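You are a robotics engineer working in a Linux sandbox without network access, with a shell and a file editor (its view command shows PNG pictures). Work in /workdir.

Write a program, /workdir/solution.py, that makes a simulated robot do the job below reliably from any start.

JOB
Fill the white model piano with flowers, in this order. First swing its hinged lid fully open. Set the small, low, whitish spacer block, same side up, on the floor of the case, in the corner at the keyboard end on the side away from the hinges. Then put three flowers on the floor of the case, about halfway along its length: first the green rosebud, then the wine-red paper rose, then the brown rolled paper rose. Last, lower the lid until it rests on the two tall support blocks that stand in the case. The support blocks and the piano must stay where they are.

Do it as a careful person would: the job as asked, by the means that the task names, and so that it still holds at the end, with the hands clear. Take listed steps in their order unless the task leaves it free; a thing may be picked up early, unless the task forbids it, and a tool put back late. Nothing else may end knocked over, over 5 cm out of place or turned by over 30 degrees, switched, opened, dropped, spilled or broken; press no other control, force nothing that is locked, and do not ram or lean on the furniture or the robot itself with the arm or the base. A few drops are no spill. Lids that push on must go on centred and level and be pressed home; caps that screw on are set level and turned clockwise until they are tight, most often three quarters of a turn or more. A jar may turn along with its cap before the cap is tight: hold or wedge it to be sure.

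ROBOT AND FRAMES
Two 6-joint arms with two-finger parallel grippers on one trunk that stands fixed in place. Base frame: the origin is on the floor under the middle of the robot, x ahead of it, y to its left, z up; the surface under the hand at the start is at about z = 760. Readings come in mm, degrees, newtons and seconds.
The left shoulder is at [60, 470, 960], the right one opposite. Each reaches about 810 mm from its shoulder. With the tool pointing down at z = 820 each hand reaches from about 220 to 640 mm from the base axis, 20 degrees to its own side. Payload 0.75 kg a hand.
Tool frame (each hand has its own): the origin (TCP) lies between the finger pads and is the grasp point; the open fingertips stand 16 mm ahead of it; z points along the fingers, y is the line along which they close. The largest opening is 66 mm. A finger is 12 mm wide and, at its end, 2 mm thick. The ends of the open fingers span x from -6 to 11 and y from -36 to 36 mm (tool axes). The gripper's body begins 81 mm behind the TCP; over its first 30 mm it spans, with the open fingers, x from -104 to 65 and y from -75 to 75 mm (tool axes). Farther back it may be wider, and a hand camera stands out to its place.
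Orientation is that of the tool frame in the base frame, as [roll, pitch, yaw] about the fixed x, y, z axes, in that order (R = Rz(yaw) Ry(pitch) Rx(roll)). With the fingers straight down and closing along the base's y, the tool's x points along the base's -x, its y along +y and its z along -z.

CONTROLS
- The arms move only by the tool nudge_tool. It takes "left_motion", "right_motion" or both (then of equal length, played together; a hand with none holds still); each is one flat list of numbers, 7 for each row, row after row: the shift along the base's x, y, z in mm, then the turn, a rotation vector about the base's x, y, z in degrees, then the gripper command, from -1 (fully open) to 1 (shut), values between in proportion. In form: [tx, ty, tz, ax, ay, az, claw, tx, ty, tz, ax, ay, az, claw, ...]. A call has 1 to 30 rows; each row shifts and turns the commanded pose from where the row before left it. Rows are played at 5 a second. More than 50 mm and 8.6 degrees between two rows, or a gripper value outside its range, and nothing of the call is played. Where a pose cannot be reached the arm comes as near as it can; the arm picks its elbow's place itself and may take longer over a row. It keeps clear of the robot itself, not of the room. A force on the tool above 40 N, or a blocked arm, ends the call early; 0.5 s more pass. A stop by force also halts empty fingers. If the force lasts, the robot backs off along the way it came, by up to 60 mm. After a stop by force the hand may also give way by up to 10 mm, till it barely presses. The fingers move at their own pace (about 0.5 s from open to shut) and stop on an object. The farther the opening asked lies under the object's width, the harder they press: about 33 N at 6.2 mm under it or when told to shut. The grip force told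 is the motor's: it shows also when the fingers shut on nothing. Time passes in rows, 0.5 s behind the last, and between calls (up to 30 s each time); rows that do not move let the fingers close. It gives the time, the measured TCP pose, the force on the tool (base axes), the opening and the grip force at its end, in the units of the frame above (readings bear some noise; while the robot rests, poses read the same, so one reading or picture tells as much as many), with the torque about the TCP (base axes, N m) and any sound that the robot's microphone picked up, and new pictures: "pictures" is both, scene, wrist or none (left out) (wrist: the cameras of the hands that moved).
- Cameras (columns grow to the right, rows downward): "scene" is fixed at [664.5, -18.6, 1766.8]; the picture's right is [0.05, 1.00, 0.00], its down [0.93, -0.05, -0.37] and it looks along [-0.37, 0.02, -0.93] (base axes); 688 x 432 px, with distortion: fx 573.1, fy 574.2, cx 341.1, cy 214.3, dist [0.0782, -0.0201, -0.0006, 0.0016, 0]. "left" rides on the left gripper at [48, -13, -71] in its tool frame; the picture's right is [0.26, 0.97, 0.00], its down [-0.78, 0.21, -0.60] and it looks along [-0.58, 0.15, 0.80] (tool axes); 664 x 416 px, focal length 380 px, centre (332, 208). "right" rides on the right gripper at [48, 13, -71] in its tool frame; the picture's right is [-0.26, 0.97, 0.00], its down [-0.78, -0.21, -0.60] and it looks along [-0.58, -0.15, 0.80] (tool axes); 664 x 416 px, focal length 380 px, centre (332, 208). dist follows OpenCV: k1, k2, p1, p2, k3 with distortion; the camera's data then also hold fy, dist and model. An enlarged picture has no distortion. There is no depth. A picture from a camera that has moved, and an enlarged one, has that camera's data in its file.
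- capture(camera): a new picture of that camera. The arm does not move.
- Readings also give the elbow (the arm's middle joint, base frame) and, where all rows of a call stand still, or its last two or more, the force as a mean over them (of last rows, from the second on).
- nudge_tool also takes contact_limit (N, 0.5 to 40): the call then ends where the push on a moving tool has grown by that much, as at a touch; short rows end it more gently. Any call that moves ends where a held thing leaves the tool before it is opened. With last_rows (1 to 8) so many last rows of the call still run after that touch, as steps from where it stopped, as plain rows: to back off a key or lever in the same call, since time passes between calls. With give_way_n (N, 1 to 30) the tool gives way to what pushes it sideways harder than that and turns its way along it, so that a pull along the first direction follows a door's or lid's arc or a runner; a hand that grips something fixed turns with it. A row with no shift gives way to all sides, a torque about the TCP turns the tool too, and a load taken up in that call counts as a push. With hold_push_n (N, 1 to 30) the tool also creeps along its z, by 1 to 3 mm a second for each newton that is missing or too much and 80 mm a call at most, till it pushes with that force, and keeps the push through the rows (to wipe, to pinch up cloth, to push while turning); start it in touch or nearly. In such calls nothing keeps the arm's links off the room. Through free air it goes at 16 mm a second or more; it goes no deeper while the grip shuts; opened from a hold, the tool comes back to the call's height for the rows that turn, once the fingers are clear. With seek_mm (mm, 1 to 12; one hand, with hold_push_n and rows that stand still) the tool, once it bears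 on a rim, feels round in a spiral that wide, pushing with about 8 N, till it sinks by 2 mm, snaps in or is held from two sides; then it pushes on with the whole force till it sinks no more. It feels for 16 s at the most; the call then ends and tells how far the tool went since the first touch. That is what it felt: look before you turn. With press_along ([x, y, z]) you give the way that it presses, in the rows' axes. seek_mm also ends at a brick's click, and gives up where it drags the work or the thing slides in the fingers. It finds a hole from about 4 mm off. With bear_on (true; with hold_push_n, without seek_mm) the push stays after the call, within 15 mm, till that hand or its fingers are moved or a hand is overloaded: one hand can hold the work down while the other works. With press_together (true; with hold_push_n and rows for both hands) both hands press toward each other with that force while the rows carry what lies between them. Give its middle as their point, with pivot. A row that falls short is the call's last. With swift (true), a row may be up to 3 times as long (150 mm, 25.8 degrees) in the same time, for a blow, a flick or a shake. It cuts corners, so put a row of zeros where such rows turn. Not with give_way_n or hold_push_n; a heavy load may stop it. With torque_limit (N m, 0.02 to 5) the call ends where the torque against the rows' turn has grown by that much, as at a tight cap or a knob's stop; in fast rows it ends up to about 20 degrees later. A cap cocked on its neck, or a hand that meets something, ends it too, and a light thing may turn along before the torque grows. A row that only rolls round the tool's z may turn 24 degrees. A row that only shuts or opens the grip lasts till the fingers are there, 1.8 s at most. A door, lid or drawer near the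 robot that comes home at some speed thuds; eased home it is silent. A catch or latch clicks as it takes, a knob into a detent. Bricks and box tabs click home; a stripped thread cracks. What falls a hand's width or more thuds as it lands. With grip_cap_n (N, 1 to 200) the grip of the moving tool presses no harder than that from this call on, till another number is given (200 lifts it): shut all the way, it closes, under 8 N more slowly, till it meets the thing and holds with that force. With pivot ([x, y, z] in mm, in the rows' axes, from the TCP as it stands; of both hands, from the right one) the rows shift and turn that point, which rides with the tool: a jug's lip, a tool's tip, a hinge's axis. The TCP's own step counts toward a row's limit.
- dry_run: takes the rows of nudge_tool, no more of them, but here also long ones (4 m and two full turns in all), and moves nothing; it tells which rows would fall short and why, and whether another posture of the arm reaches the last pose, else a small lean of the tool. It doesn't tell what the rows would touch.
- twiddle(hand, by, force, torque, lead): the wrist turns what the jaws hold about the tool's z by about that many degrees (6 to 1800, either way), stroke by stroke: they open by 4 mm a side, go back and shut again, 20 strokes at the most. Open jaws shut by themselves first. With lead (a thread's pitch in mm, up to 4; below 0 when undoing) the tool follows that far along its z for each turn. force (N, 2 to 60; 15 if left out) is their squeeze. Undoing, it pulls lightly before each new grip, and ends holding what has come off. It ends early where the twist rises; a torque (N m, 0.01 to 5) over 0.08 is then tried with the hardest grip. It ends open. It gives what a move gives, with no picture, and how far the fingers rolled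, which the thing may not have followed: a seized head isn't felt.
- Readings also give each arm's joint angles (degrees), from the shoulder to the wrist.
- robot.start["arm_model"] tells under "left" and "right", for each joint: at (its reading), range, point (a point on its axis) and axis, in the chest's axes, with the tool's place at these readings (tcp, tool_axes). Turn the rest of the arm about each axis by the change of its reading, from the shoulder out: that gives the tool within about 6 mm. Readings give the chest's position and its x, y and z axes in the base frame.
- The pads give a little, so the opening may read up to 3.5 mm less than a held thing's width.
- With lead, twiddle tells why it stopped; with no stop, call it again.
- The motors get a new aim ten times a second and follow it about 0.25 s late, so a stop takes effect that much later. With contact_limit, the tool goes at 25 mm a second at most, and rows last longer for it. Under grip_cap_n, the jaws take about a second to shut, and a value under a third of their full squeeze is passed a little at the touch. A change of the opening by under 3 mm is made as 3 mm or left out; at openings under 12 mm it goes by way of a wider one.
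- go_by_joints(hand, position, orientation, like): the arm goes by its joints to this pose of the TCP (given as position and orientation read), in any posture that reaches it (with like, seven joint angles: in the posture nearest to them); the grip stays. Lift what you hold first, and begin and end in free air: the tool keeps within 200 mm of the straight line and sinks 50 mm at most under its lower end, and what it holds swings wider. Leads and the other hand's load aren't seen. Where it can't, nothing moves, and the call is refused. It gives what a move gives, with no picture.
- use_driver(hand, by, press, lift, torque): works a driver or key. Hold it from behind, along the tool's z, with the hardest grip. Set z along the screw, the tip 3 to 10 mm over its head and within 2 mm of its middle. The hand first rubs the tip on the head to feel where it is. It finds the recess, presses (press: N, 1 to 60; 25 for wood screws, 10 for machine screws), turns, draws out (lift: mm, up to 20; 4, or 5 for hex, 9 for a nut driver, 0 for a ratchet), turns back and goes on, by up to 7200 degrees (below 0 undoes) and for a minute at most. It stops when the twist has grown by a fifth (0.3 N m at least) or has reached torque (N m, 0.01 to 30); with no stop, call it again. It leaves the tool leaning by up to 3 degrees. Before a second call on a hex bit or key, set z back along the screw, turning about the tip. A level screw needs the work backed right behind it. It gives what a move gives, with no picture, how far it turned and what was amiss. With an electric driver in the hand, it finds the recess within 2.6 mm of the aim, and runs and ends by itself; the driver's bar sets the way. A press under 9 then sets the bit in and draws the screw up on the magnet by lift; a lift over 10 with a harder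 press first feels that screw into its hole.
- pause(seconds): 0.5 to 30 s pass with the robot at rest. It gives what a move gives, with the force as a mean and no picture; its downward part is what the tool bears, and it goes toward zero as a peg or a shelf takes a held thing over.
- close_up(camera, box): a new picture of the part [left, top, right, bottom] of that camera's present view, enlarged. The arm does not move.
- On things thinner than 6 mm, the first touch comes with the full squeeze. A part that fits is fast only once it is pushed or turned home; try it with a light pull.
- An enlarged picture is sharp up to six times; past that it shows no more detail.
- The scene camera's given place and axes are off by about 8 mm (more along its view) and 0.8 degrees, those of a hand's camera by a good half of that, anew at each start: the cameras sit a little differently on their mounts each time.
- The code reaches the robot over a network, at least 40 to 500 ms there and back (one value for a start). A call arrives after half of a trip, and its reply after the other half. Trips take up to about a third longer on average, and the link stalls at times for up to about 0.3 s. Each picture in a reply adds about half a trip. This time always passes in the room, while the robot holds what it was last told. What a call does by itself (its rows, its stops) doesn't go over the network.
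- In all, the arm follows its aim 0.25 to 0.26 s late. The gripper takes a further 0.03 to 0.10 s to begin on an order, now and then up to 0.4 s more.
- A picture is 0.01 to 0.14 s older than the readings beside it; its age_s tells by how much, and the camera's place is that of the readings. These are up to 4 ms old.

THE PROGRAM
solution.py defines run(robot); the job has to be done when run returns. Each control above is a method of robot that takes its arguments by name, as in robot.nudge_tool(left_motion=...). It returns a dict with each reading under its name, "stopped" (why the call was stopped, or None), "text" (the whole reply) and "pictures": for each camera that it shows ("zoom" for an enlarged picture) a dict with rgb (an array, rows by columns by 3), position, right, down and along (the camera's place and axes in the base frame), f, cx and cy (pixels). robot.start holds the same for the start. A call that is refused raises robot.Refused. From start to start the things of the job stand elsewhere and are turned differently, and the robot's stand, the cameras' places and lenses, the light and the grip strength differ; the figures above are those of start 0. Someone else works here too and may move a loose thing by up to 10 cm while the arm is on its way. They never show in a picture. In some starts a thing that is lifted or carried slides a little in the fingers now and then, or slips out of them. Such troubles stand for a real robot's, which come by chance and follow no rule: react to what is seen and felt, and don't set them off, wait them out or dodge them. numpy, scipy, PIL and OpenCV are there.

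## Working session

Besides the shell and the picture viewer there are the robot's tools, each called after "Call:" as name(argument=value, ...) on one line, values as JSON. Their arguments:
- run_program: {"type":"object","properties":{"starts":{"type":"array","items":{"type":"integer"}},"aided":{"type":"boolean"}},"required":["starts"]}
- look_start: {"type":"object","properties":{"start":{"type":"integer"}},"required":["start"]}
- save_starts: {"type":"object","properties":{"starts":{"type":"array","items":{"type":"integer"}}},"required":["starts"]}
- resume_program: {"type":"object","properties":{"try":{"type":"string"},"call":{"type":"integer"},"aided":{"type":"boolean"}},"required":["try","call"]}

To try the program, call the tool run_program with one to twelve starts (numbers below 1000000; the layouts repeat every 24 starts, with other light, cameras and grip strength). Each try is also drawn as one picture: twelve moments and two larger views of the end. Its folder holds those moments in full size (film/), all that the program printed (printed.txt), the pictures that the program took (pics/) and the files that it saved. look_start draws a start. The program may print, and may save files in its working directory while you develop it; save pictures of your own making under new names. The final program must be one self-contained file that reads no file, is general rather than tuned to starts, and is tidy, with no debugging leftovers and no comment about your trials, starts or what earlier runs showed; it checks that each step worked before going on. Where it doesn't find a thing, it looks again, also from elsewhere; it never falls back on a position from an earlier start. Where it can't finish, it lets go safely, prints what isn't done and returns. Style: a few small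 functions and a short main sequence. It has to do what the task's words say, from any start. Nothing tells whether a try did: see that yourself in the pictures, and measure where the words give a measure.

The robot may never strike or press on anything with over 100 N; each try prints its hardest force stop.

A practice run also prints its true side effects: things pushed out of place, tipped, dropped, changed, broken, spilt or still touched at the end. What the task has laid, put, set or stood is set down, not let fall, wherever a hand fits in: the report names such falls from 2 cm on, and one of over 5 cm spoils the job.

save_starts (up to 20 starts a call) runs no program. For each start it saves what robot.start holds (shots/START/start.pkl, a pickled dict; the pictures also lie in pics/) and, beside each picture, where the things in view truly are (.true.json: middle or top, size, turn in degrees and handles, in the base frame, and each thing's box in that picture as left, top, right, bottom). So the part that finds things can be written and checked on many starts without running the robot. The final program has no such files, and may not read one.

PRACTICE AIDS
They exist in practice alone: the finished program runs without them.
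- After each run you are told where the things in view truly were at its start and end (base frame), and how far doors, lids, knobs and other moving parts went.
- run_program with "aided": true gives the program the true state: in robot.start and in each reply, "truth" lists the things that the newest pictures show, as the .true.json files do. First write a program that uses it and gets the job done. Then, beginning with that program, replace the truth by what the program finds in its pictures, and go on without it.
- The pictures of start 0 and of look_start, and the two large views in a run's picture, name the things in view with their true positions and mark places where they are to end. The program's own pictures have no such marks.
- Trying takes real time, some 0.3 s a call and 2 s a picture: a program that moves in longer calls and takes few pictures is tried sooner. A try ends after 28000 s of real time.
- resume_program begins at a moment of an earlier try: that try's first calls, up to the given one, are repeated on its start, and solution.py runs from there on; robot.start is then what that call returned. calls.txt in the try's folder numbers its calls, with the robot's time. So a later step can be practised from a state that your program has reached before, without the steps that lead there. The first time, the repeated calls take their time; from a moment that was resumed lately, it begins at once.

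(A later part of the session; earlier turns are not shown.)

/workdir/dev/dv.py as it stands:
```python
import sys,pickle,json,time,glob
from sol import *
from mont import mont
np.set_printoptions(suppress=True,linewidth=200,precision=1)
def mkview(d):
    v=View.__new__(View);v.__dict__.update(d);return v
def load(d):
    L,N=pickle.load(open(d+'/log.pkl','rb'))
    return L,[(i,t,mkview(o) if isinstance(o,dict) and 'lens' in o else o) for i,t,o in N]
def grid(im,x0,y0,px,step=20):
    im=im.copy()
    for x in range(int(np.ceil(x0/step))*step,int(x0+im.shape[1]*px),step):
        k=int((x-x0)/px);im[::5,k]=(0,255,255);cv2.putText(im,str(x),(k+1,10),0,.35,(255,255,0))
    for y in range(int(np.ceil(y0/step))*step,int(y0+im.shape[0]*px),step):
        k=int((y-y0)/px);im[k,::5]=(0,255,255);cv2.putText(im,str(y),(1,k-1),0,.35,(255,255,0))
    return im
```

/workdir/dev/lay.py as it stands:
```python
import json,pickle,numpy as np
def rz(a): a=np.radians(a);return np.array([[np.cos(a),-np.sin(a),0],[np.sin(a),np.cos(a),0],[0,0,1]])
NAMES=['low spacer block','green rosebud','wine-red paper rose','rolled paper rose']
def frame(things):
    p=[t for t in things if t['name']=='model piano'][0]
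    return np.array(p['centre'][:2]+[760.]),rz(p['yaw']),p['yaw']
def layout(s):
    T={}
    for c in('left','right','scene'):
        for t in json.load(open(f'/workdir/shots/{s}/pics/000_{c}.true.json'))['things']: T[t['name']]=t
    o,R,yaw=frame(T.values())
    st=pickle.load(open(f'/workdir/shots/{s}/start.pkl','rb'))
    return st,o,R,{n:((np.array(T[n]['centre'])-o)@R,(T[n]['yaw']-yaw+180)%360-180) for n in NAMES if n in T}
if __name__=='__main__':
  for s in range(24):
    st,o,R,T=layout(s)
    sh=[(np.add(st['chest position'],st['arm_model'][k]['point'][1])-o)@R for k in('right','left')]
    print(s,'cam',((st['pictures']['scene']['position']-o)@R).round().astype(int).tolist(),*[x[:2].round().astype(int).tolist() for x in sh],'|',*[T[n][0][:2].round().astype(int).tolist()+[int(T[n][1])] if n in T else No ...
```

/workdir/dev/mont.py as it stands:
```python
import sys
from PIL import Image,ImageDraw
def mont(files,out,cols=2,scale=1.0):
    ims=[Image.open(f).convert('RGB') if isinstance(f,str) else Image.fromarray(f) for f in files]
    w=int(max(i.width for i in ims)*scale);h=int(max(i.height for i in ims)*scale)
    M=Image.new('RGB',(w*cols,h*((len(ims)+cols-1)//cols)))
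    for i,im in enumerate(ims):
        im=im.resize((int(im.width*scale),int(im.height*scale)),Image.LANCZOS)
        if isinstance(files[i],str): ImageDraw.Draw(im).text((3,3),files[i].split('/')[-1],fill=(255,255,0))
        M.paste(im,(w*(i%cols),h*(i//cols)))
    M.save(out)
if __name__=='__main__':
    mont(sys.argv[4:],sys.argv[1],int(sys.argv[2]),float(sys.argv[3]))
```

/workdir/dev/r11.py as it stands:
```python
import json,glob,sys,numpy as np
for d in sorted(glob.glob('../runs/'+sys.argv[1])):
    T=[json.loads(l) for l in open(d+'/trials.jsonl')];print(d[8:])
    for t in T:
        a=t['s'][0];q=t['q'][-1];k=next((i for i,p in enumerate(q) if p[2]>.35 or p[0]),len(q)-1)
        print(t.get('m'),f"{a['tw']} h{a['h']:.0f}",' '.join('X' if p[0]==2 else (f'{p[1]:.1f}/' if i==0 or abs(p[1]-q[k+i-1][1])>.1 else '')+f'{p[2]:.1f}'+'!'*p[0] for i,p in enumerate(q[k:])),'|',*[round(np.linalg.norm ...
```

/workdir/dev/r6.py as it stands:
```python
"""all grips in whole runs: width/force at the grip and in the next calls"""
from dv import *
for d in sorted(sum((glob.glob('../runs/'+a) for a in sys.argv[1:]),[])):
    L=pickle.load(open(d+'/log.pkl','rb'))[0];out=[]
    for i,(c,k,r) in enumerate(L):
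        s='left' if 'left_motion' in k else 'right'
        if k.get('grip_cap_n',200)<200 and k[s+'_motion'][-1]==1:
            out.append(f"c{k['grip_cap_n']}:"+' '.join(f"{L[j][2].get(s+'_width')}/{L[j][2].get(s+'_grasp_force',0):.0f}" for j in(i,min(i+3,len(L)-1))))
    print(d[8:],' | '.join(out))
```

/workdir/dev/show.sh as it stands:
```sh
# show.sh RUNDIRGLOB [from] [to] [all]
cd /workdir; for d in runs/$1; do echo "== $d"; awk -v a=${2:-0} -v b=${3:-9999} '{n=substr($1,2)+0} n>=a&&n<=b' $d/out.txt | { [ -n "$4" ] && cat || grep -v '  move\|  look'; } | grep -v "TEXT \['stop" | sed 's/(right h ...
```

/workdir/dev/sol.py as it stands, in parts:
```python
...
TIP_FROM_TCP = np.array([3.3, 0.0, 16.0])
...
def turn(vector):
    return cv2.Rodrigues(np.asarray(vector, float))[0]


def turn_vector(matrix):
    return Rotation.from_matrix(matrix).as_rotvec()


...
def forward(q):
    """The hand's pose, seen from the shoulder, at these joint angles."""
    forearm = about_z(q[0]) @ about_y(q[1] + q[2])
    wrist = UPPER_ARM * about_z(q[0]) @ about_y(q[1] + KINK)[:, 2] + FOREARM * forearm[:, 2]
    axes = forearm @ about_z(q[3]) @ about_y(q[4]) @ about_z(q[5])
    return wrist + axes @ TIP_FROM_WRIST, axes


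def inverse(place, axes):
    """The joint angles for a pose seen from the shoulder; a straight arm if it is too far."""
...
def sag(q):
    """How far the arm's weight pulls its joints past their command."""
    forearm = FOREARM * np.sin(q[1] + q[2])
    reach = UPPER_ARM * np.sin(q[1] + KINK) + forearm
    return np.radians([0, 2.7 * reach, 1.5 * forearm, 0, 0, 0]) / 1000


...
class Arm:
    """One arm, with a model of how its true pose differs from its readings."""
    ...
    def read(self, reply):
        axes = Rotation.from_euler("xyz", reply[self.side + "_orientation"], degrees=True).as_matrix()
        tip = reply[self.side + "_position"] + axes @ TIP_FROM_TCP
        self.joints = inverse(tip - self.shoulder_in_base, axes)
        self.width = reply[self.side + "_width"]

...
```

```bash
cd /workdir/dev; python3 r11.py '044*' | cut -c1-110
```

```text
044_start28
S 49 h5 28.2/1.0 0.3 0.0 | 5 4 
S 31 h8 26.2/0.7 0.6 0.7 | 3 3 
S 23 h6 26.4/0.9 26.2/0.4 0.1 | 3 2 
S 22 h6 27.4/0.4 0.2 0.5 | 1 1 
S 25 h4 27.5/0.6 0.2 0.5 | 3 3 
S 24 h4 25.8/1.8 28.6/0.0 0.1 X 26.9/0.7 0.4 0.6 | 5 5 
S 24 h6 25.9/1.0 0.1 1.2 | 3 3 
S 23 h6 27.0/0.6 0.7 | 2 1 
S 23 h7 26.2/0.6 0.0 0.1 | 2 2 
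S 19 h6 27.4/0.6 0.1 | 1 2 
S 24 h7 26.7/0.8 0.8 0.1 | 3 3 
S 17 h7 25.8/0.6! 0.6 0.8 | 1 1 
S 19 h5 27.8/0.7 0.2 0.7 | 1 1 
S 21 h7 26.2/0.7 0.1 0.4 | 2 1 
S 21 h4 27.4/0.9 0.4 0.6 | 2 2 
S 23 h4 28.5/0.5 0.1 0.4 | 1 1 
S 19 h6 27.5/0.8 0.1 | 2 2 
S 17 h5 27.7/0.5 1.2 0.3 | 2 1 
S 17 h6 26.9/0.6 0.7 0.2 | 2 2 
S 20 h6 25.9/0.6 0.6 0.3 | 2 2 
S 22 h5 27.2/0.5 0.7 0.5 | 1 1 
044_start29
C -79 h5 37.1/0.6 0.1 0.5 | 1 1 
C 82 h6 37.1/0.4 0.2 0.2 | 2 2 
C -78 h8 26.9/0.0 | STOP
C -79 h5 26.9/0.1 | STOP
C -84 h6 38.1/0.4 0.4 | 1 1 
C 87 h6 31.8/12.9 37.4/0.6 0.2 | 2 2 
C 80 h4 28.3/0.4 0.2 0.1 | 6 5 
C 84 h6 26.2/2.5 29.0/0.2 0.0 X 27.6/0.0 0.0 26.9/0.1 0.0 | STOP
C -82 h6 37.8/0.6 0.1 0.5 | 1 1 
C 79 h5 26.9/3.2 28.7/7.3 27.6/0.6 | 4 4 
C 90 h6 37.8/0.4 0.4 | 1 2 
C -80 h6 26.6/0.1 | STOP
C -81 h6 37.4/0.4 0.3 | 1 1 
C 84 h7 38.5/1.1 0.5 0.1 | 2 2 
C 83 h6 28.7/0.4 0.5 0.4 X 27.6/0.3! 0.2 0.1 | 8 8 
C 81 h8 26.9/0.4 0.8 X | STOP
C -88 h5 37.8/0.7 0.1 | 2 2 
C -86 h5 37.8/0.4 0.5 | 2 2 
C 89 h4 36.0/0.4 0.3 0.2 | 3 3 
C 80 h7 26.9/0.3 | STOP
C -82 h2 38.1/0.4 0.0 | 2 2 
044_start42
C 80 h6 36.0/0.4 0.6 0.1 | 2 1 
C 83 h5 36.4/0.6 0.7 | 2 1 
C 81 h5 36.4/0.5 0.2 | 3 2 
C 80 h5 29.4/0.4 0.0 | 4 4 
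C 81 h6 27.9/2.2 30.3/0.1 0.0 X 28.6/0.4 0.3 0.1 | 7 7 
C 88 h4 28.7/0.5 0.2 X 27.7/0.3 27.5/0.8 0.3 | 9 10 
S 17 h4 27.7/0.7 0.5 | 2 3 
C -82 h7 38.1/0.5 37.9/0.0 0.0 | 2 3 
C 82 h7 29.9/0.6 0.3 0.6 | 3 3 
C 79 h6 30.1/1.2 0.2 | 2 2 
C -80 h8 38.2/0.6 38.1/0.2 0.5 | 2 2 
C 81 h7 28.4/0.5 28.2/0.1 0.6 | 7 7 
C -85 h4 37.6/0.5 0.1 | 2 2 
C -80 h4 26.5/0.2 | STOP
C 83 h4 30.6/0.6 0.0 | 6 6 
C -80 h5 36.7/0.9 0.1 0.6 | 4 4 
C -82 h6 37.2/0.9 0.3 | 1 1 
C 88 h4 35.7/1.3 35.5/0.3 0.8 | 1 2 
C -84 h5 36.4/1.0 39.4/0.1 37.6/0.8 | 1 1 
C 86 h6 30.6/0.5 0.0 0.1 X 30.4/0.1 0.1 29.6/0.1 0.2 28.1/2.7 30.3/0.0 0.0 X 28.6/0.6 28.4/0.3 0.0 | 6 6 
C 89 h7 36.0/1.8 38.8/0.1 37.4/0.5! | 1 2 
044_start53
S 2 h7 27.0/0.4 0.0 0.1 | 1 1 
S -3 h7 27.3/0.5 0.3 0.6 | 1 1 
S 6 h6 27.3/0.6 0.1 0.6 X 27.3/0.2 0.1 26.3/0.1 0.9 0.2 | 3 3 
S 5 h5 27.3/0.5 0.1 0.5 | 1 2 
S -2 h5 27.6/0.5 0.8 | 1 1 
S 6 h6 19.2/0.4 0.1 0.0 X 18.2/0.1 0.2 17.2/0.1 0.2 0.1 0.1 16.4/0.0 0.1 | STOP
S 21 h7 24.4/0.4 0.9 0.1 | 2 2 
S -16 h5 27.6/0.4 0.1 0.3 X 27.6/0.1 0.1 26.5/0.1 0.3 25.7/0.5 0.5 0.0 | 6 7 
S -10 h7 25.2/0.4 0.2 | 3 3 
S -24 h6 24.4/2.9 27.3/0.0 0.0 X 25.5/1.5 0.7! 25.2/0.1 | 1 2 
S -16 h7 27.3/0.8 0.5 0.0 | 2 2 
S -14 h4 26.5/1.3 0.9 26.8/0.4 | 2 2 
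S -14 h4 26.5/0.7 0.8 0.9 | 3 3 
S -7 h6 26.8/0.5 0.1 | 1 1 
S -2 h6 26.8/0.5 0.1 0.2 | 0 0 
S -1 h6 27.0/0.4 0.1 | 2 2 
S 14 h5 27.3/0.8 0.3 | 2 3 
S 24 h6 25.5/0.0! 0.5 0.9 | 2 2 
S -20 h5 26.5/0.9 0.4 0.2 | 1 2 
S 17 h5 26.8/0.7 0.2 0.4 | 3 2 
S 19 h4 26.8/0.4 0.5 | 1 2 
```

```bash
cd /workdir/dev
python3 r6.py '037*' | cut -c1-150; N=60 bash show.sh '037_start62' 14 70 | cut -c1-150
```

```text
037_start28 c4:23.8/3 23.8/3 | c10:22.9/8 22.9/9 | c3:20.6/4 20.6/4
037_start37 c4:22.8/3 22.8/3 | c10:27.8/9 27.8/9 | c3:17.0/4 19.2/3 | c1:20.9/3 20.9/3 | c4:21.8/5 21.8/4
037_start41 c4:21.4/6 21.4/6 | c10:27.9/9 27.9/9 | c3:19.4/3 19.7/5 | c1:21.1/3 21.1/3 | c4:22.1/4 22.1/4
037_start42 c4:23.3/4 23.0/3 | c10:23.0/8 23.0/9 | c3:19.6/4 19.6/4 | c1:23.0/1 16.0/0 | c1:28.6/5 24.5/2 | c1:28.6/1 28.1/0 | c1:22.1/2 22.1/2 | c4:2
037_start53 c4:22.9/3 22.9/3 | c10:22.9/8 22.9/8 | c3:21.3/3 21.3/3 | c1:16.9/9 16.4/4 | c4:23.4/3 23.4/4
037_start56 c4:22.9/3 22.9/3 | c10:22.9/8 22.9/9 | c3:17.9/5 17.9/4 | c1:24.2/0 24.2/1 | c4:23.7/5 23.7/6
037_start59 c4:23.3/4 23.1/4 | c10:23.0/9 23.0/9 | c3:21.8/4 21.9/5 | c1:23.3/2 23.1/1 | c4:23.6/4 23.1/3
037_start61 c4:22.2/4 21.9/4 | c10:27.8/9 27.8/9 | c3:21.0/4 22.6/2 | c1:18.9/10 18.4/3 | c4:22.6/3 22.6/3
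037_start62 c4:22.8/5 22.4/5
037_start66 c4:21.2/4 21.2/5 | c10:22.8/9 22.8/9 | c3:20.4/3 20.4/4 | c1:24.4/0 24.4/0 | c1:20.8/3 20.8/2 | c4:23.2/4 23.2/5
037_start67 c4:23.9/3 23.9/3 | c10:23.0/9 23.0/8 | c3:25.1/2 25.1/1 | c1:25.3/1 25.3/1 | c4:21.9/4 21.9/4
037_start71 c4:23.0/4 23.0/4 | c10:22.8/10 22.8/9 | c3:24.8/2 24.8/2 | c1:22.0/2 22.0/2 | c4:22.2/4 22.2/4
== runs/037_start62
[21] survey -> None (15s)
[21] find spacer -> [106.2 74. 0. ] 105 T [106.8 74.2 8. ] tilt 0
[21] find green -> [117. -50.4 0. ] -9 T [117.4 -52.3 13. ] tilt 0
[21] find wine-r -> [137.5 11. 0. ] 81 T [137.2 9.9 14. ] tilt 0
[21] find rolled -> [-178.9 -94.1 0. ] 69 T [-178.9 -92.6 8. ] tilt 0
[25] find_mount left -> True
[25] plan -> [-178.9 -94.1 0. ] yaw 399 lean -15 open 44 room 18.0
[27] match rolled -> 0.00 None
[27] PRINT Trouble: the rolled paper rose is not where it was
[28] free_hands -> None
[32] find spacer -> [106.2 74. 0. ] 104 T [106.8 74.2 8. ] tilt 0
[32] find green -> [117. -50.2 0. ] -12 T [117.4 -52.3 13. ] tilt 0
[32] find wine-r -> [137.3 11. 0. ] 81 T [137.2 9.9 14. ] tilt 0
[43] find rolled -> [-242.7 -86.6 0. ] 61 T [-243.2 -84.9 8. ] tilt 0
[43] plan -> [-242.7 -86.6 0. ] yaw 151 lean -20 open 44 room 18.0
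[45] match rolled -> 1.00 [-241.9 -85.3 0. ] 72 T [-243.2 -84.9 8. ] tilt 0
[49] best_release left rolled -20 31.80 -> [ 100. -130. 0.] yaw 90 lean -20 open 32 room 8.3
[52] TEXT ['heard: thud']
[52] PRINT Trouble: the left arm was stopped: stopped in row 10 (left hand): the held thing left the tool
[52] free_hands -> None
[57] find spacer -> [106.2 74. 0. ] 104 T [106.8 74.2 8. ] tilt 0
[57] find green -> [116.9 -50.2 0. ] -11 T [117.4 -52.3 13. ] tilt 0
[57] find wine-r -> [137.5 11. 0. ] 81 T [137.2 9.9 14. ] tilt 0
[67] find rolled -> [-117.5 116.4 0. ] 86 T [ 56.6 -253.1 -750. ] tilt 81
[67] PRINT Trouble: no hand reaches the rolled paper rose
[67] free_hands -> None
[67] find spacer -> [106.2 74. 0. ] 104 T [106.8 74.2 8. ] tilt 0
[67] find green -> [116.9 -50.2 0. ] -11 T [117.4 -52.3 13. ] tilt 0
[67] find wine-r -> [137.5 11. 0. ] 81 T [137.2 9.9 14. ] tilt 0
[67] find rolled -> [-117.5 116. 0. ] 85 T [ 56.6 -253.1 -750. ] tilt 81
[67] PRINT Trouble: no hand reaches the rolled paper rose
[67] free_hands -> None
[67] find spacer -> [106.2 74. 0. ] 104 T [106.8 74.2 8. ] tilt 0
[67] find green -> [116.9 -50.2 0. ] -11 T [117.4 -52.3 13. ] tilt 0
[67] find wine-r -> [137.4 11.1 0. ] 80 T [137.2 9.9 14. ] tilt 0
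[67] find rolled -> [-117.5 115.9 0. ] 85 T [ 56.6 -253.1 -750. ] tilt 81
[67] PRINT Trouble: no hand reaches the rolled paper rose
[67] free_hands -> None
[67] find spacer -> [106.2 74. 0. ] 104 T [106.8 74.2 8. ] tilt 0
[67] find green -> [116.9 -50.2 0. ] -10 T [117.4 -52.3 13. ] tilt 0
[67] find wine-r -> [137.5 11.1 0. ] 81 T [137.2 9.9 14. ] tilt 0
[67] find rolled -> [-117.5 116. 0. ] 85 T [ 56.6 -253.1 -750. ] tilt 81
[67] PRINT Trouble: no hand reaches the rolled paper rose
[67] free_hands -> None
[67] PRINT Not done: bring the things within reach; open the lid; set the spacer block in the case; set the green rosebud in the case; set the wine-re
[67] real 230 cpu 48
```

```bash
cd /workdir/dev; N=20 bash show.sh '037_start62' 45 53 all | cut -c1-170; python3 g1.py 037_start62 3 45 55 2>&1 | cut -c1-150 | head -14; cat g1.py | head -12; grep -h "left the tool" ../runs/0{15,23,37}*/out.txt | grep PRINT | wc -l; grep -c "PRINT.*left the tool" ../runs/0{15,23,37}*/out.txt | grep -v ":0"
```

```text
== runs/037_start62
[45] look left True cam surprise [-0.1 -0.4 0.3] tip [-229.9 -94.1 48.1] moved [-0.1 -0.1 0.1] res [-0. 0.1 -0.1]
[45] match rolled -> 1.00 [-241.9 -85.3 0. ] 72 T [-243.2 -84.9 8. ] tilt 0
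[46] move left 2 to [-234. -89.6 32.3] err [ 0.2 -0.1 1.3] q [-38. 56. 50. 21. 63. 118.] F [-10.2, 8.7, 0.4] w 44.1
[47] move left 5 to [-242.1 -85.2 7. ] err [ 0.2 0.8 -0.1] q [-37. 61. 47. 21. 62. 118.] F [-3.4, 4.4, 0.8] w 44.1
[49] move left 3 to [-242.4 -85. 26. ] err [ 0.5 -1.7 -7.2] q [-37. 60. 46. 21. 64. 119.] F [3.5, -4.4, -4.5] w 22.8
[49] best_release left rolled -20 31.80 -> [ 100. -130. 0.] yaw 90 lean -20 open 32 room 8.3
[50] move left 19 to [ 35. -150. 27.9] err [-1. 1.4 3.7] q [-60. 38. 86. 10. 37. 158.] F [3.5, -5.7, -1.6] w 22.4
[51] look left True cam surprise [-0.3 0.1 -0.1] tip [ 33.7 -148.5 31.6] moved [-0. 0. -0.] res [ 0.1 -0. 0.1]
[52] TEXT ['heard: thud']
[52] move left 18 to [ 100. -129.6 32.9] err [ -44. -130.6 255.5] q [-67. 5. 86. 10. 72. 154.] F [-1.1, 3.3, -2.6] w 0.0
[52] PRINT Trouble: the left arm was stopped: stopped in row 10 (left hand): the held thing left the tool
[52] free_hands -> None
45 nudge 1 75.4 w 44.1 f 0.1  T [-243.2  -84.9    8. ] 294.0 0 
46 nudge 6 78.4 w 44.1 f 0.0 [-233.8  -89.7   33.6] T [-243.2  -84.9    8. ] 294.0 0 
47 nudge 9 81.1 w 44.1 f 0.0 [-241.9  -84.4    6.9] T [-243.2  -84.9    8. ] 294.0 0 
48 nudge 10 85.3 w 22.8 f 5.3  T [-241.8  -83.4    8. ] 294.0 0 
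49 nudge 7 87.5 w 22.8 f 5.7 [-241.9  -86.7   18.8] T [-241.8  -86.3   18. ] 294.0 1 
50 nudge 23 93.3 w 22.4 f 5.7 [  34.  -148.6   31.6] T [  34.6 -149.2   30. ] 235.0 5 
51 nudge 1 94.3 w 22.4 f 5.4  T [  34.6 -149.2   30. ] 235.0 5 
52 nudge 22 99.0 w 0.0 f 0.7 [  56.  -260.2  288.4] T [  56.6 -253.1 -750. ] 265.0 81 stopped in row 10 
53 nudge 30 105.9 w 0.0 f 0.8  T [  56.6 -253.1 -750. ] 265.0 81 
54 nudge 6 107.9 w 0.0 f 0.6 [-273.4 -456.7  338.9] T [  56.6 -253.1 -750. ] 265.0 81 
55 close 0 None w None f None  T [  56.6 -253.1 -750. ] 265.0 81 
"""per call: width, grip force, true place of a thing: g1.py RUN idx from to"""
from dv import *
from lay import NAMES,rz
d=glob.glob('../runs/'+sys.argv[1])[0];L,N=load(d);n=NAMES[int(sys.argv[2])]
p=[t for t in L[0][2]['truth'] if t['name']=='model piano'][0]
M={}
for l in open(d+'/out.txt'):
    if '  move' in l:
        a=[np.array(x.split(']')[0].split(),float) for x in l.split('[')[2:4]];M[int(l[1:l.index(']')])]=a[0]+a[1]
for i in range(int(sys.argv[3]),int(sys.argv[4])+1):
    c,k,r=L[i];s='left' if 'left_motion' in k else 'right'
    t=[t for t in r.get('truth') or [] if t['name']==n]
18
../runs/015_start5/out.txt:4
../runs/015_start8/out.txt:1
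../runs/023_start24/out.txt:1
../runs/023_start41/out.txt:5
../runs/023_start42/out.txt:2
../runs/037_start42/out.txt:3
../runs/037_start62/out.txt:1
../runs/037_start66/out.txt:1
```

View /workdir/runs/037_start62/film.png

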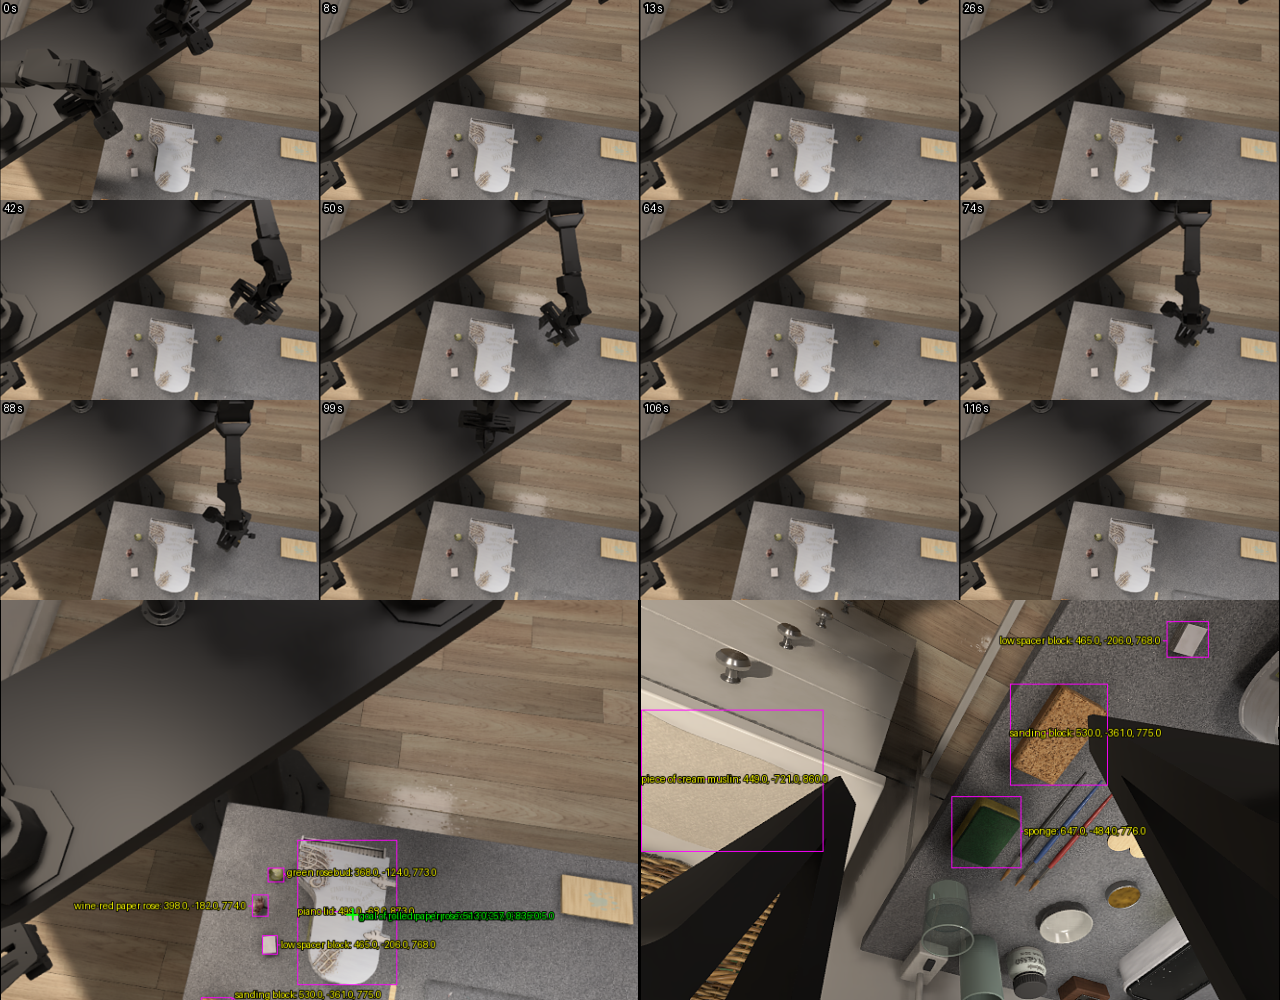

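```bash
cd /workdir/dev; N=34 bash show.sh '037_start28' 112 175 all | grep -v "find \(sp\|wine\|roll\)\|look right" | cut -c1-150; grep -n "PRINT" ../runs/037_start53/out.txt ../runs/037_start66/out.txt ../runs/037_start56/out.txt | cut -c1-190
```

```text
== runs/037_start28
[112] move right 17 to [124.6 72.5 50.4] err [ 0. 1.6 -0.4] q [ 31. 27. 98. 7. 46. 140.] F [6.6, 4.6, 0.2] w 43.0
[113] match spacer -> 1.03 [121.2 71.1 0. ] 21 T [121.6 70.7 8. ] tilt 0
[114] move right 2 to [123.2 71.9 33.5] err [ 1.6 -1. 1.2] q [ 32. 29. 99. 6. 44. 142.] F [4.6, 1.2, 0.7] w 43.0
[115] move right 5 to [121. 71.1 6.6] err [ 0.1 -1.1 -2.9] q [ 32. 33. 99. 7. 41. 141.] F [2.0, 1.7, -2.1] w 43.0
[117] move right 4 to [121. 71.1 25.6] err [-0.2 -1. -0.1] q [ 32. 30. 98. 6. 43. 141.] F [-3.5, -1.5, -3.7] w 22.9
[117] best_release right spacer -5 29.90 -> [ 41. -55. 75.] yaw 0 lean -5 open 30 room 4.4
[118] move right 26 to [110. -55. 124.6] err [-1.3 -1.5 3. ] q [49. 29. 78. 3. 74. 2.] F [2.6, 2.7, 0.6] w 22.9
[120] move right 3 to [ 41.4 -55. 124.6] err [-0.4 0.7 0. ] q [48. 45. 51. 3. 86. 1.] F [1.7, 0.9, 0.7] w 22.9
[121] move right 2 to [ 41.4 -55. 109.6] err [-0.7 -0.4 -0.4] q [48. 45. 53. 3. 83. 2.] F [-13.1, -15.6, -4.4] w 22.9
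[122] move right 4 to [ 41.4 -55. 85.6] err [ 1.6 -0.2 -0.6] q [48. 46. 57. 3. 79. 1.] F [-6.5, -6.7, -2.9] w 22.9
[123] move right 1 to [ 41.5 -55. 84.8] err [ 0.9 -0.1 0.3] q [48. 46. 57. 3. 78. 2.] F [-12.0, -14.3, -2.0] w 22.9
[124] move right 2 to [ 41.4 -55. 79.6] err [-2.4 -0.2 -0.8] q [48. 47. 56. 3. 78. 1.] F [10.6, 11.6, 2.1] w 22.9
[126] move right 7 to [ 41.4 -55. 124.6] err [ 2.6 0.3 -3.3] q [48. 44. 52. 3. 85. 1.] F [7.0, 6.2, 0.5] w 29.9
[127] move right 16 to [351. 172.3 339.9] err [-1. -1. 1.8] q [ 6. -10. 90. 0. 99. 5.] F [7.7, 1.2, 7.5] w 29.9
[128] find green -> [143.3 -66.4 0. ] 90 T [145. -68.6 13. ] tilt 0
[128] plan -> [143.3 -66.4 0. ] yaw 225 lean -25 open 46 room 17.2
[129] move right 17 to [154.9 -54.9 48.1] err [ 0.8 0.8 -0.8] q [ 39. 18. 121. 43. 27. 95.] F [2.9, 1.4, -3.1] w 45.9
[130] match green -> 0.96 [144.5 -66.4 0. ] 80 T [145. -68.6 13. ] tilt 0
[131] move right 2 to [151. -59.9 32.6] err [ 1. -0.7 -0.2] q [ 41. 20. 120. 44. 25. 94.] F [-0.4, -0.6, -1.5] w 45.9
[132] move right 5 to [142.9 -67.9 8.2] err [-1.9 -0.2 0. ] q [ 42. 25. 118. 48. 21. 90.] F [1.1, 0.3, 0.9] w 45.9
[133] move right 1 to [142.7 -68.1 7.6] err [-0.1 -0.1 0.1] q [ 42. 25. 118. 48. 22. 91.] F [-1.5, 0.2, -3.9] w 45.9
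[135] move right 3 to [142.6 -68.2 27.3] err [ 0.4 0.8 -1. ] q [ 42. 22. 118. 44. 24. 96.] F [1.7, 2.4, -3.0] w 20.6
[135] best_release right green -25 32.60 -> [-39. -18. 75.] yaw -150 lean -25 open 33 room 6.5
[136] move right 4 to [110. -0. 128.7] err [0.6 0.8 1.7] q [ 35. 13. 108. 26. 38. 123.] F [-2.3, -1.7, -3.3] w 20.6
[138] move right 6 to [-41.3 -19.3 128.7] err [1.3 0.8 0. ] q [ 39. 39. 64. 19. 52. 136.] F [-9.5, -8.7, -3.3] w 20.6
[139] move right 2 to [-41.3 -19.3 113.7] err [-2.6 -1.3 0.4] q [ 40. 41. 63. 19. 52. 136.] F [-14.6, -11.0, -3.8] w 20.6
[140] move right 1 to [-41.6 -19.5 113. ] err [-2.1 -0.9 5.5] q [ 40. 41. 62. 19. 53. 136.] F [-12.4, -10.3, -6.1] w 20.6
[141] move right 1 to [-40.2 -18.7 116.7] err [-3.7 0.2 7.2] q [ 40. 41. 61. 18. 55. 137.] F [-8.8, -8.6, -4.6] w 20.6
../runs/037_start53/out.txt:49:[58] PRINT Trouble: the right arm was stopped: stopped in row 3 (right hand): the force on the tool passed its limit at 40 N (the readings are from after the s
../runs/037_start66/out.txt:116:[120] PRINT Trouble: the right arm was stopped: stopped in row 10 (right hand): the held thing left the tool; the commanded pose is now the measured one
../runs/037_start56/out.txt:14:[21] PRINT Trouble: no hand reaches the rolled paper rose
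```

```bash
cd /workdir/dev; N=22 bash show.sh '037_start28' 142 170 all | grep -v "find \(sp\|wine\|roll\)\|look right" | cut -c1-140; N=16 bash show.sh '037_start53' 51 64 all | grep -v "find " | cut -c1-150; python3 g1.py 037_start66 2 116 123 | cut -c1-120;  N=14 bash show.sh '037_start66' 120 140 | grep -v "find \(sp\|gr\|roll\)"| cut -c1-120; N=9 bash show.sh '037_start56' 20 30 | grep -v "find \(sp\|gr\|wine\)"| cut -c1-120
```

```text
== runs/037_start28
[142] move right 2 to [-41.3 -19.3 113.7] err [-8.7 -0.2 5.1] q [ 40. 41. 63. 20. 51. 135.] F [16.8, 14.6, 1.1] w 20.6
[143] move right 2 to [-41.3 -19.3 113.7] err [ 3.5 0.3 -11.4] q [ 39. 41. 65. 20. 51. 135.] F [18.5, 14.0, -1.3] w 20.6
[143] PRINT Trouble: the right hand does not get to its goal
[143] best_release right green -25 32.60 -> [ -60. -150. 0.] yaw 150 lean -25 open 33 room -5.9
[143] PRINT Trouble: there is no room to set the green rosebud down
[144] move right 17 to [350.4 171.9 340.3] err [-2.2 -1. 11.8] q [ 5. -9. 87. 1. 102. 5.] F [4.7, 0.3, 3.8] w 20.6
[158] TEXT ['heard: thud']
[158] move right 15 to [ 90. -90. 130.] err [ 0.7 0.1 -1.6] q [53. 30. 77. 2. 70. -2.] F [3.4, 4.1, 0.7] w 65.8
[160] move right 3 to [ 75. -60. 205.] err [ 0.9 2.1 -0.3] q [49. 29. 63. 2. 84. -3.] F [-10.6, -13.0, -7.9] w 65.8
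[162] move right 3 to [ 63.6 -28.9 125.6] err [-0.6 1. 0.7] q [45. 24. 89. 3. 49. -3.] F [6.6, 5.6, 0.8] w 65.8
[164] move right 7 to [ 30. -150. 130.] err [ 0.4 -0.2 3.9] q [58. 46. 47. 2. 83. -3.] F [-14.3, -24.9, -6.5] w 65.8
[166] move right 8 to [ 75. 60. 205.] err [-1.3 -0.5 -8.9] q [36. 31. 62. 3. 84. -4.] F [-4.9, -4.6, -5.4] w 65.8
[168] move right 5 to [ 21.3 -83.5 193.2] err [-2.2 0.6 1.1] q [51. 29. 66. 2. 65. -3.] F [7.7, 8.6, 1.4] w 65.8
[170] move right 6 to [ 63.1 84. 125.6] err [ 0.8 -3.2 1.3] q [33. 25. 86. 3. 50. -4.] F [7.3, 4.7, -0.6] w 65.8
== runs/037_start53
[52] move right 28 to [-65.3 -64. 223.8] err [ 1.5 -1.2 1.2] q [48. 38. 57. -1. 37. 99.] F [-10.1, -9.0, -4.2] w 52.0
[53] look right True cam surprise [ 1.1 0.2 -0.7] tip [-63.2 -65.2 224.3] moved [ 0.7 -0.1 -1. ] res [-0.2 -0. 0. ]
[54] move right 21 to [-102.7 -64. 213.1] err [-1.5 2. -0.8] q [47. 48. 43. -2. 37. 99.] F [6.0, 5.9, 2.1] w 52.0
[55] move right 7 to [-98.3 -64. 213.1] err [ 2.1 -0.2 -11.3] q [48. 46. 48. -2. 35. 99.] F [20.3, 23.0, 3.5] w 51.7
[56] move right 8 to [-100.9 -64. 238. ] err [-0.8 0.2 7.8] q [47. 47. 39. -1. 41. 98.] F [-2.1, -2.9, -1.8] w 51.5
[57] look right True cam surprise [-0.1 0.1 0.2] tip [-101.8 -63.3 245.8] moved [-0.1 0.1 0.2] res [-0.1 -0. -0. ]
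[58] move right 3 to [-81.2 -64. 253.3] err [-13.7 0.8 -6.6] q [47. 45. 43. -1. 40. 98.] F [-22.7, -24.7, -6.8] w 51.5
[58] PRINT Trouble: the right arm was stopped: stopped in row 3 : the force on the tool passed its limit at 40 N (the readings are from after the stop
[58] free_hands -> None
[60] TEXT ['heard: thud']
[60] move right 9 to [ 80.7 -64. 152.6] err [ -3. -1.2 -10.4] q [ 49. 20. 99. -3. 25. 103.] F [3.9, 6.4, 0.7] w 51.5
[61] move right 2 to [ 65.3 -64. 132.9] err [ 3.4 1.7 -18.7] q [ 48. 24. 97. -4. 23. 104.] F [0.0, 0.3, -0.2] w 51.5
[62] look right True cam surprise [-0.3 -0.3 0.1] tip [ 68.3 -62.5 114.5] moved [-0.3 -0. 0.1] res [ 0.1 0.1 -0.1]
[62] lid_angle_in 12.00 -> 12.50
[63] move right 2 to [ 65.3 -64. 132.9] err [-1.2 -1.7 -3.3] q [ 49. 23. 97. -3. 22. 102.] F [1.8, 3.5, -3.7] w 51.5
116 nudge 10 249.6 w 24.4 f 0.0  T [144.2 -36.8  14. ] 266.0 0 
117 nudge 7 251.5 w 24.4 f 0.4 [141.1 -35.1  24.8] T [145.  -36.1  32. ] 266.0 0 
118 nudge 8 253.7 w 24.4 f 0.7 [108.3  -0.7 132. ] T [111.7  -1.4 139. ] 285.0 1 
119 nudge 1 254.5 w 24.4 f 0.5  T [112.4  -0.7 139. ] 285.0 1 
120 nudge 10 259.7 w 0.0 f 13.2 [-32.3  25.8 125.6] T [-29.7  25.5  89. ] 288.0 0 stopped in row 10 
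121 nudge 2 261.2 w 14.0 f 0.0  T [-29.7  25.5  89. ] 288.0 0 
122 nudge 7 263.2 w 14.0 f 0.1 [-24.8  27.9 148.9] T [-29.7  25.5  89. ] 288.0 0 
123 nudge 20 267.8 w 14.0 f 0.0 [348.1 172.2 345.6] T [-29.7  25.5  89. ] 288.0 0 
== runs/037_start66
[120] PRINT Trouble: the right arm was stopped: stopped in row 10 : the held thing left the tool
[122] free_hands -> None
[125] find wine-r -> [-31.8 27.2 75. ] 19 T [-29.7 25.5 89. ] tilt 0
[125] plan -> [-31.8 27.2 75. ] yaw 214 lean -20 open 50 room 5.3
[127] match wine-r -> 0.90 [-31.5 28.1 75. ] 22 T [-29.7 25.5 89. ] tilt 0
[133] best_release right wine-r -20 34.80 -> [-35. 22. 75.] yaw -150 lean -20 open 35 room 4.2
== runs/037_start56
[21] find_mount left -> True
[21] PRINT Trouble: no hand reaches the rolled paper rose
[21] free_hands -> None
[25] find rolled -> [-231. -115.1 0. ] -76 T [-231.2 -115.3 8. ] tilt 0
[25] plan -> [-231. -115.1 0. ] yaw 29 lean -15 open 44 room 18.0
```

```bash
cd /workdir/dev
cat c2.py | cut -c1-220 | head -40; cat logger.py | cut -c1-200 | head -40
```

```text
from dv import *
from types import SimpleNamespace as NS
np.set_printoptions(precision=2)
def data(run,side):
    L,N=load(run);a=Arm(NS(start=L[0][2]),side);first=q0=a.joints
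    t=np.zeros(3);R=np.eye(3);D=[]
    for i,(n,k,r) in enumerate(L):
        if n!='nudge_tool' or side+'_motion' not in k: continue
        rows=np.reshape(k[side+'_motion'],(-1,7));C=[(t,R)]
        for row in rows:
            t=t+row[:3];R=turn(np.radians(row[3:6]))@R;C.append((t,R))
        a.read(r)
        if len(rows)>4 and np.abs(rows[:,:6]).max()>0: D.append((C[-2],C[-1],q0,a.joints))
        q0=a.joints
    return first,D
def feats(q):
    fa=about_z(q[0])@about_y(q[1]+q[2]);R=forward(q)[1]
    ax=[np.zeros(3),fa[:,1],fa[:,1],fa[:,2],(fa@about_z(q[3]))[:,1],R[:,2]]
    return np.array([np.cross(R[:,2],-UP)@a for a in ax]),np.array([np.cross(R[:,0],-UP)@a for a in ax])
def fit(run,side,free0=True):
    first,D=data(run,side)
    def cmd(c,x):
        p,R=forward(first+np.radians(x[:6]));R1=c[1]@R
        return inverse(p-R@TIP_FROM_TCP+c[0]+R1@TIP_FROM_TCP,R1)
    x0=np.r_[np.degrees(-sag(first)),.15,1.1,.55,.3,.4,.3,.8,.8,.45,0,0,0,0,0,0]
    W=[]
    for h,e,q0,q in D:
        w=cmd(h,x0)-cmd(e,x0);W.append(np.sign(w)*((q-q0)*np.sign(w)>.008)*(np.abs(w)>.5*np.radians([.1,1,.3,.05,.08,.05])))
    def res(x):
        out=[]
        for (h,e,q0,q),w in zip(D,W):
            fz,fx=feats(q);s=np.sin(q[1]+q[2])
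            g=np.array([0,x[12]*np.sin(q[1]+KINK)+x[13]*s,x[14]*s,0,0,0])+(fz+x[19]*fx)*np.r_[0,x[15:19],x[20]]
            out.append((np.degrees(cmd(h,x)-q)+g-x[6:12]*w)*np.abs(w))
        return np.array(out)
    f=least_squares(lambda x:np.r_[res(x).ravel(),(x-x0)*.08],x0,loss='soft_l1',f_scale=.2)
    r=res(f.x);print(run[-12:],side,len(D),'first',np.degrees(first).round(),'\n init',f.x[:6],'slack',f.x[6:12],'sag',f.x[12:15],'hand',f.x[15:],'rms',np.sqrt((r**2).sum(0)/np.abs(W).sum(0)))
if __name__=='__main__':
    for r,s in(('011_start3','right'),('011_start3','left'),('012_start6','right'),('012_start11','right')): fit('../runs/'+r,s)

# ---- dev logger
import pickle as _pickle, traceback as _tb, builtins as _b, time as _time
np.set_printoptions(suppress=True,linewidth=200,precision=1)
_OUT=open('out.txt','w');_LOG=[];_NOTES=[]
def say(*a): _b.print(f'[{len(_LOG)-1}]',*a,file=_OUT,flush=True)
def keep(tag,obj): _NOTES.append((len(_LOG)-1,tag,dict(obj.__dict__) if isinstance(obj,View) else obj))
class _Rec:
    def __init__(s,r): s._r=r;s.start=r.start;s.Refused=r.Refused;_LOG.append(('start',{},r.start))
    def __getattr__(s,n):
        def f(**k):
            r=getattr(s._r,n)(**k);_LOG.append((n,k,r))
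            x=[l for l in r['text'].split('\n') if not l.startswith(('stops so far','stopped in','left_','right_','chest','time','left joints','right joints')) and 'times; it has' not in l and l.strip
            if x and n!='capture': say('TEXT',x)
            return r
        return f
_learn=Arm.learn
def _l(s,view,j):
    p=s.pose(j)[0];c=view.place.copy();ok=_learn(s,view,j)
    say('  look',s.side,ok,'cam surprise',view.place-c,'tip',s.pose(j)[0],'moved',s.pose(j)[0]-p,'res',s.camera(j,s.errors)[0]-view.place);keep('wrist',view);return ok
Arm.learn=_l
_look_at=Scene.look_at
def _la(s,*a,**k):
    v=_look_at(s,*a,**k);keep('zoom',v);return v
Scene.look_at=_la
_follow=Arm.follow
def _f(s,path,*a,**k):
    try: _follow(s,path,*a,**k)
    finally: say('  move',s.side,len(path),'to',s.pose(path[-1])[0],'err',s.pose()[0]-s.pose(path[-1])[0],'q',np.degrees(s.joints).round(),'F',_LOG[-1][2].get(s.side+'_ft_force'),'w',s.width)
Arm.follow=_f
def _wrap(fn):
    def run(robot):
        t=_time.time()
        try: fn(_Rec(robot))
        except Exception: say(_tb.format_exc());raise
        finally: say('real',round(_time.time()-t),'cpu',round(_time.process_time()));_pickle.dump((_LOG,_NOTES),open('log.pkl','wb'))
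    return run
```

```bash
cd /workdir/dev; cat > c6.py <<'E'
from dv import *
from types import SimpleNamespace as NS
np.set_printoptions(precision=2)
def torques(q,F,M):
    p,R=forward(q);tcp=p-R@TIP_FROM_TCP;t=[]
    for i in range(6):
        d=np.eye(6)[i]*1e-4;p1,R1=forward(q+d);t.append((F@((p1-R1@TIP_FROM_TCP)-tcp)/1000+M@turn_vector(R1@R.T))/1e-4)
    return np.array(t)
def data(run,side):
    L=pickle.load(open(run+'/log.pkl','rb'))[0];a=Arm(NS(start=L[0][2]),side);q0=a.joints
    p,R=forward(q0-sag(q0));t=p-R@TIP_FROM_TCP;D=[];stops=0
    for i,(n,k,r) in enumerate(L):
        if n!='nudge_tool' or side+'_motion' not in k: continue
        rows=np.reshape(k[side+'_motion'],(-1,7));C=[inverse(t+R@TIP_FROM_TCP,R)]
        for row in rows:
            t=t+row[:3];R=turn(np.radians(row[3:6]))@R;C.append(inverse(t+R@TIP_FROM_TCP,R))
        a.read(r)
        if r['stopped']: p,R=forward(a.joints);t=p-R@TIP_FROM_TCP;stops+=1;C.append(a.joints)
        D.append(dict(i=i,C=np.array(C),q0=q0,q=a.joints,tau=torques(a.joints,np.array(r[side+'_ft_force']),np.array(r[side+'_torque'])),stops=stops,stopped=bool(r['stopped']),t=r['time']))
        q0=a.joints
    return D
if __name__=='__main__':
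    A={(d[8:],s):data(d,s) for d in sorted(glob.glob('../runs/'+sys.argv[1])) for s in('right','left')};pickle.dump(A,open('/tmp/c6.pkl','wb'))
E
python3 c6.py '037*'; cat > c7.py <<'E'
from dv import *
np.set_printoptions(precision=2)
A=pickle.load(open('/tmp/c6.pkl','rb'))
for (run,side),D in A.items():
    D=[d for d in D if d['stops']==0]
    if side!='right' or len(D)<12: continue
    out=[]
    for j in(1,2):
        y=np.degrees([(d['C'][-1]-d['q']+sag(d['q']))[j] for d in D]);X=np.array([[1,d['tau'][j],np.degrees(sag(d['q'])[j])] for d in D])
        c=np.linalg.lstsq(X,y,rcond=None)[0];out+=[c,round(y.std(),2),round((y-X@c).std(),2)]
    print(run,len(D),*out)
E
python3 c7.py
```

```text
037_start28 17 [-0.08  0.01 -0.11] 0.37 0.37 [-1.8  -0.05  4.34] 0.3 0.28
037_start37 97 [-0.45  0.01 -0.02] 0.36 0.36 [-0.12 -0.03  1.07] 0.38 0.37
037_start41 103 [-0.12  0.01 -0.16] 0.39 0.38 [ 0.85 -0.01 -1.71] 0.45 0.44
037_start42 62 [-0.32  0.06 -0.15] 0.36 0.35 [-0.45 -0.07  1.68] 0.53 0.48
037_start53 17 [-0.31  0.14  0.01] 0.4 0.35 [ 0.42 -0.05 -0.85] 0.41 0.37
037_start56 95 [-0.32  0.03  0.  ] 0.35 0.35 [ 0.22 -0.02 -0.51] 0.39 0.39
037_start59 104 [-0.3  -0.07  0.05] 0.41 0.4 [ 0.69 -0.04 -1.95] 0.35 0.32
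037_start61 102 [-0.38 -0.02 -0.16] 0.48 0.48 [ 0.19 -0.02  0.78] 0.57 0.57
037_start66 70 [-0.05  0.06 -0.3 ] 0.32 0.31 [-0.03 -0.05  0.8 ] 0.37 0.35
037_start67 100 [-0.08 -0.01 -0.31] 0.41 0.41 [-0.31  0.02  1.5 ] 0.58 0.57
037_start71 105 [-0.52  0.02  0.05] 0.32 0.32 [ 0.56 -0.01 -0.64] 0.41 0.41
```

```bash
cd /workdir/dev; cat > c7.py <<'E'
from dv import *
np.set_printoptions(precision=2)
A=pickle.load(open('/tmp/c6.pkl','rb'))
for (run,side),D in A.items():
    D=[d for d in D if not d['stopped'] and len(d['C'])>4 and np.abs(d['C'][-2]-d['C'][-1]).max()>1e-4]
    if side!='right' or len(D)<12: continue
    out=[]
    for j in(0,1,2,4):
        R=[(d,np.sign((d['C'][-2]-d['C'][-1])[j])) for d in D];R=[(d,w) for d,w in R if (d['q']-d['q0'])[j]*w>.005]
        y=np.degrees([(d['C'][-2]-d['q']+sag(d['q']))[j] for d,w in R]);X=np.array([[1,w] for d,w in R])
        c=np.linalg.lstsq(X,y,rcond=None)[0];out+=[c,round((y-X@c).std(),2)]
    print(run[4:],*out)
for run,a,b in(('037_start28',138,143),('037_start53',52,57)):
    for d in A[run,'right']:
        if a<=d['i']<=b:
            g=lambda v:np.degrees(v)[[1,2,4]];s=sag(d['q'])
            print(d['i'],'q',g(d['q']),'dq',g(d['q']-d['q0']),'hold',g(d['C'][-2]+s-d['q']),'end',g(d['C'][-1]+s-d['q']))
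E
python3 c7.py
```

```text
start28 [0.39 0.04] 0.36 [-0.   1.3] 0.64 [1.68 0.45] 1.22 [-1.46 -0.02] 1.14
start37 [-0.06  0.25] 0.21 [-0.48  1.1 ] 0.3 [0.3 0.4] 0.39 [-0.07  0.18] 0.43
start41 [-0.13  0.17] 0.16 [-0.3   1.04] 0.38 [0.14 0.25] 0.49 [-0.15  0.21] 0.45
start42 [-0.07  0.24] 0.33 [-0.24  1.05] 0.8 [1.43 0.14] 1.79 [-0.88  0.35] 1.53
start53 [0.18 0.06] 0.3 [0.35 1.34] 0.65 [0.99 0.37] 1.04 [-0.99 -0.12] 1.2
start56 [0.02 0.15] 0.14 [-0.3   1.11] 0.36 [0.01 0.34] 0.44 [0.12 0.18] 0.4
start59 [-0.02  0.14] 0.18 [-0.25  1.01] 0.35 [-0.13  0.34] 0.37 [0.15 0.17] 0.32
start61 [-0.01  0.24] 0.22 [-0.65  1.08] 0.43 [0.52 0.23] 0.59 [-0.11  0.17] 0.42
start66 [0.12 0.18] 0.26 [0.05 1.16] 0.87 [1.02 0.28] 1.54 [-1.06 -0.13] 1.85
start67 [-0.13  0.24] 0.24 [-0.44  1.07] 0.37 [0.29 0.34] 0.59 [-0.    0.26] 0.53
start71 [-0.2   0.17] 0.16 [-0.44  1.02] 0.31 [0.3  0.24] 0.45 [0.02 0.24] 0.48
138 q [39.21 64.34 52.37] dq [ 26.64 -43.88  14.34] hold [ 2.27 -0.76  0.48] end [ 1.17 -0.35  0.32]
139 q [41.49 62.8  52.36] dq [ 2.29 -1.54 -0.01] hold [ 1.47  1.65 -1.04] end [ 0.35  1.38 -0.93]
140 q [41.39 62.05 53.44] dq [-0.11 -0.75  1.08] hold [0.46 0.29 0.02] end [ 0.46  0.28 -0.12]
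141 q [41.31 60.96 54.76] dq [-0.07 -1.09  1.31] hold [ 0.42  0.63 -0.39] end [ 0.43  0.62 -0.53]
142 q [41.38 62.57 50.99] dq [ 0.07  1.61 -3.77] hold [-1.46  1.95 -0.6 ] end [-0.39  1.6  -0.45]
143 q [41.27 65.39 50.69] dq [-0.11  2.82 -0.3 ] hold [-1.29  1.1  -0.  ] end [-0.18  0.69 -0.06]
52 q [38.28 57.03 36.84] dq [ 0.13 -0.83  0.47] hold [ 1.01 -0.26 -0.41] end [-0.04  0.06 -0.54]
53 q [38.24 57.11 36.7 ] dq [-0.04  0.08 -0.14] hold [-0.   -0.02 -0.4 ] end [-0.   -0.02 -0.4 ]
54 q [48.33 42.86 37.33] dq [ 10.09 -14.25   0.63] hold [ 0.46  0.72 -1.07] end [-0.61  1.06 -1.07]
55 q [46.35 48.22 34.65] dq [-1.98  5.36 -2.68] hold [-1.83  0.01 -0.1 ] end [-0.76 -0.32  0.03]
56 q [46.96 39.49 41.25] dq [ 0.62 -8.72  6.6 ] hold [ 0.54  0.11 -0.3 ] end [-0.47  0.33 -0.38]
57 q [46.94 39.56 41.22] dq [-0.03  0.07 -0.03] hold [-0.44  0.26 -0.35] end [-0.44  0.26 -0.35]
```

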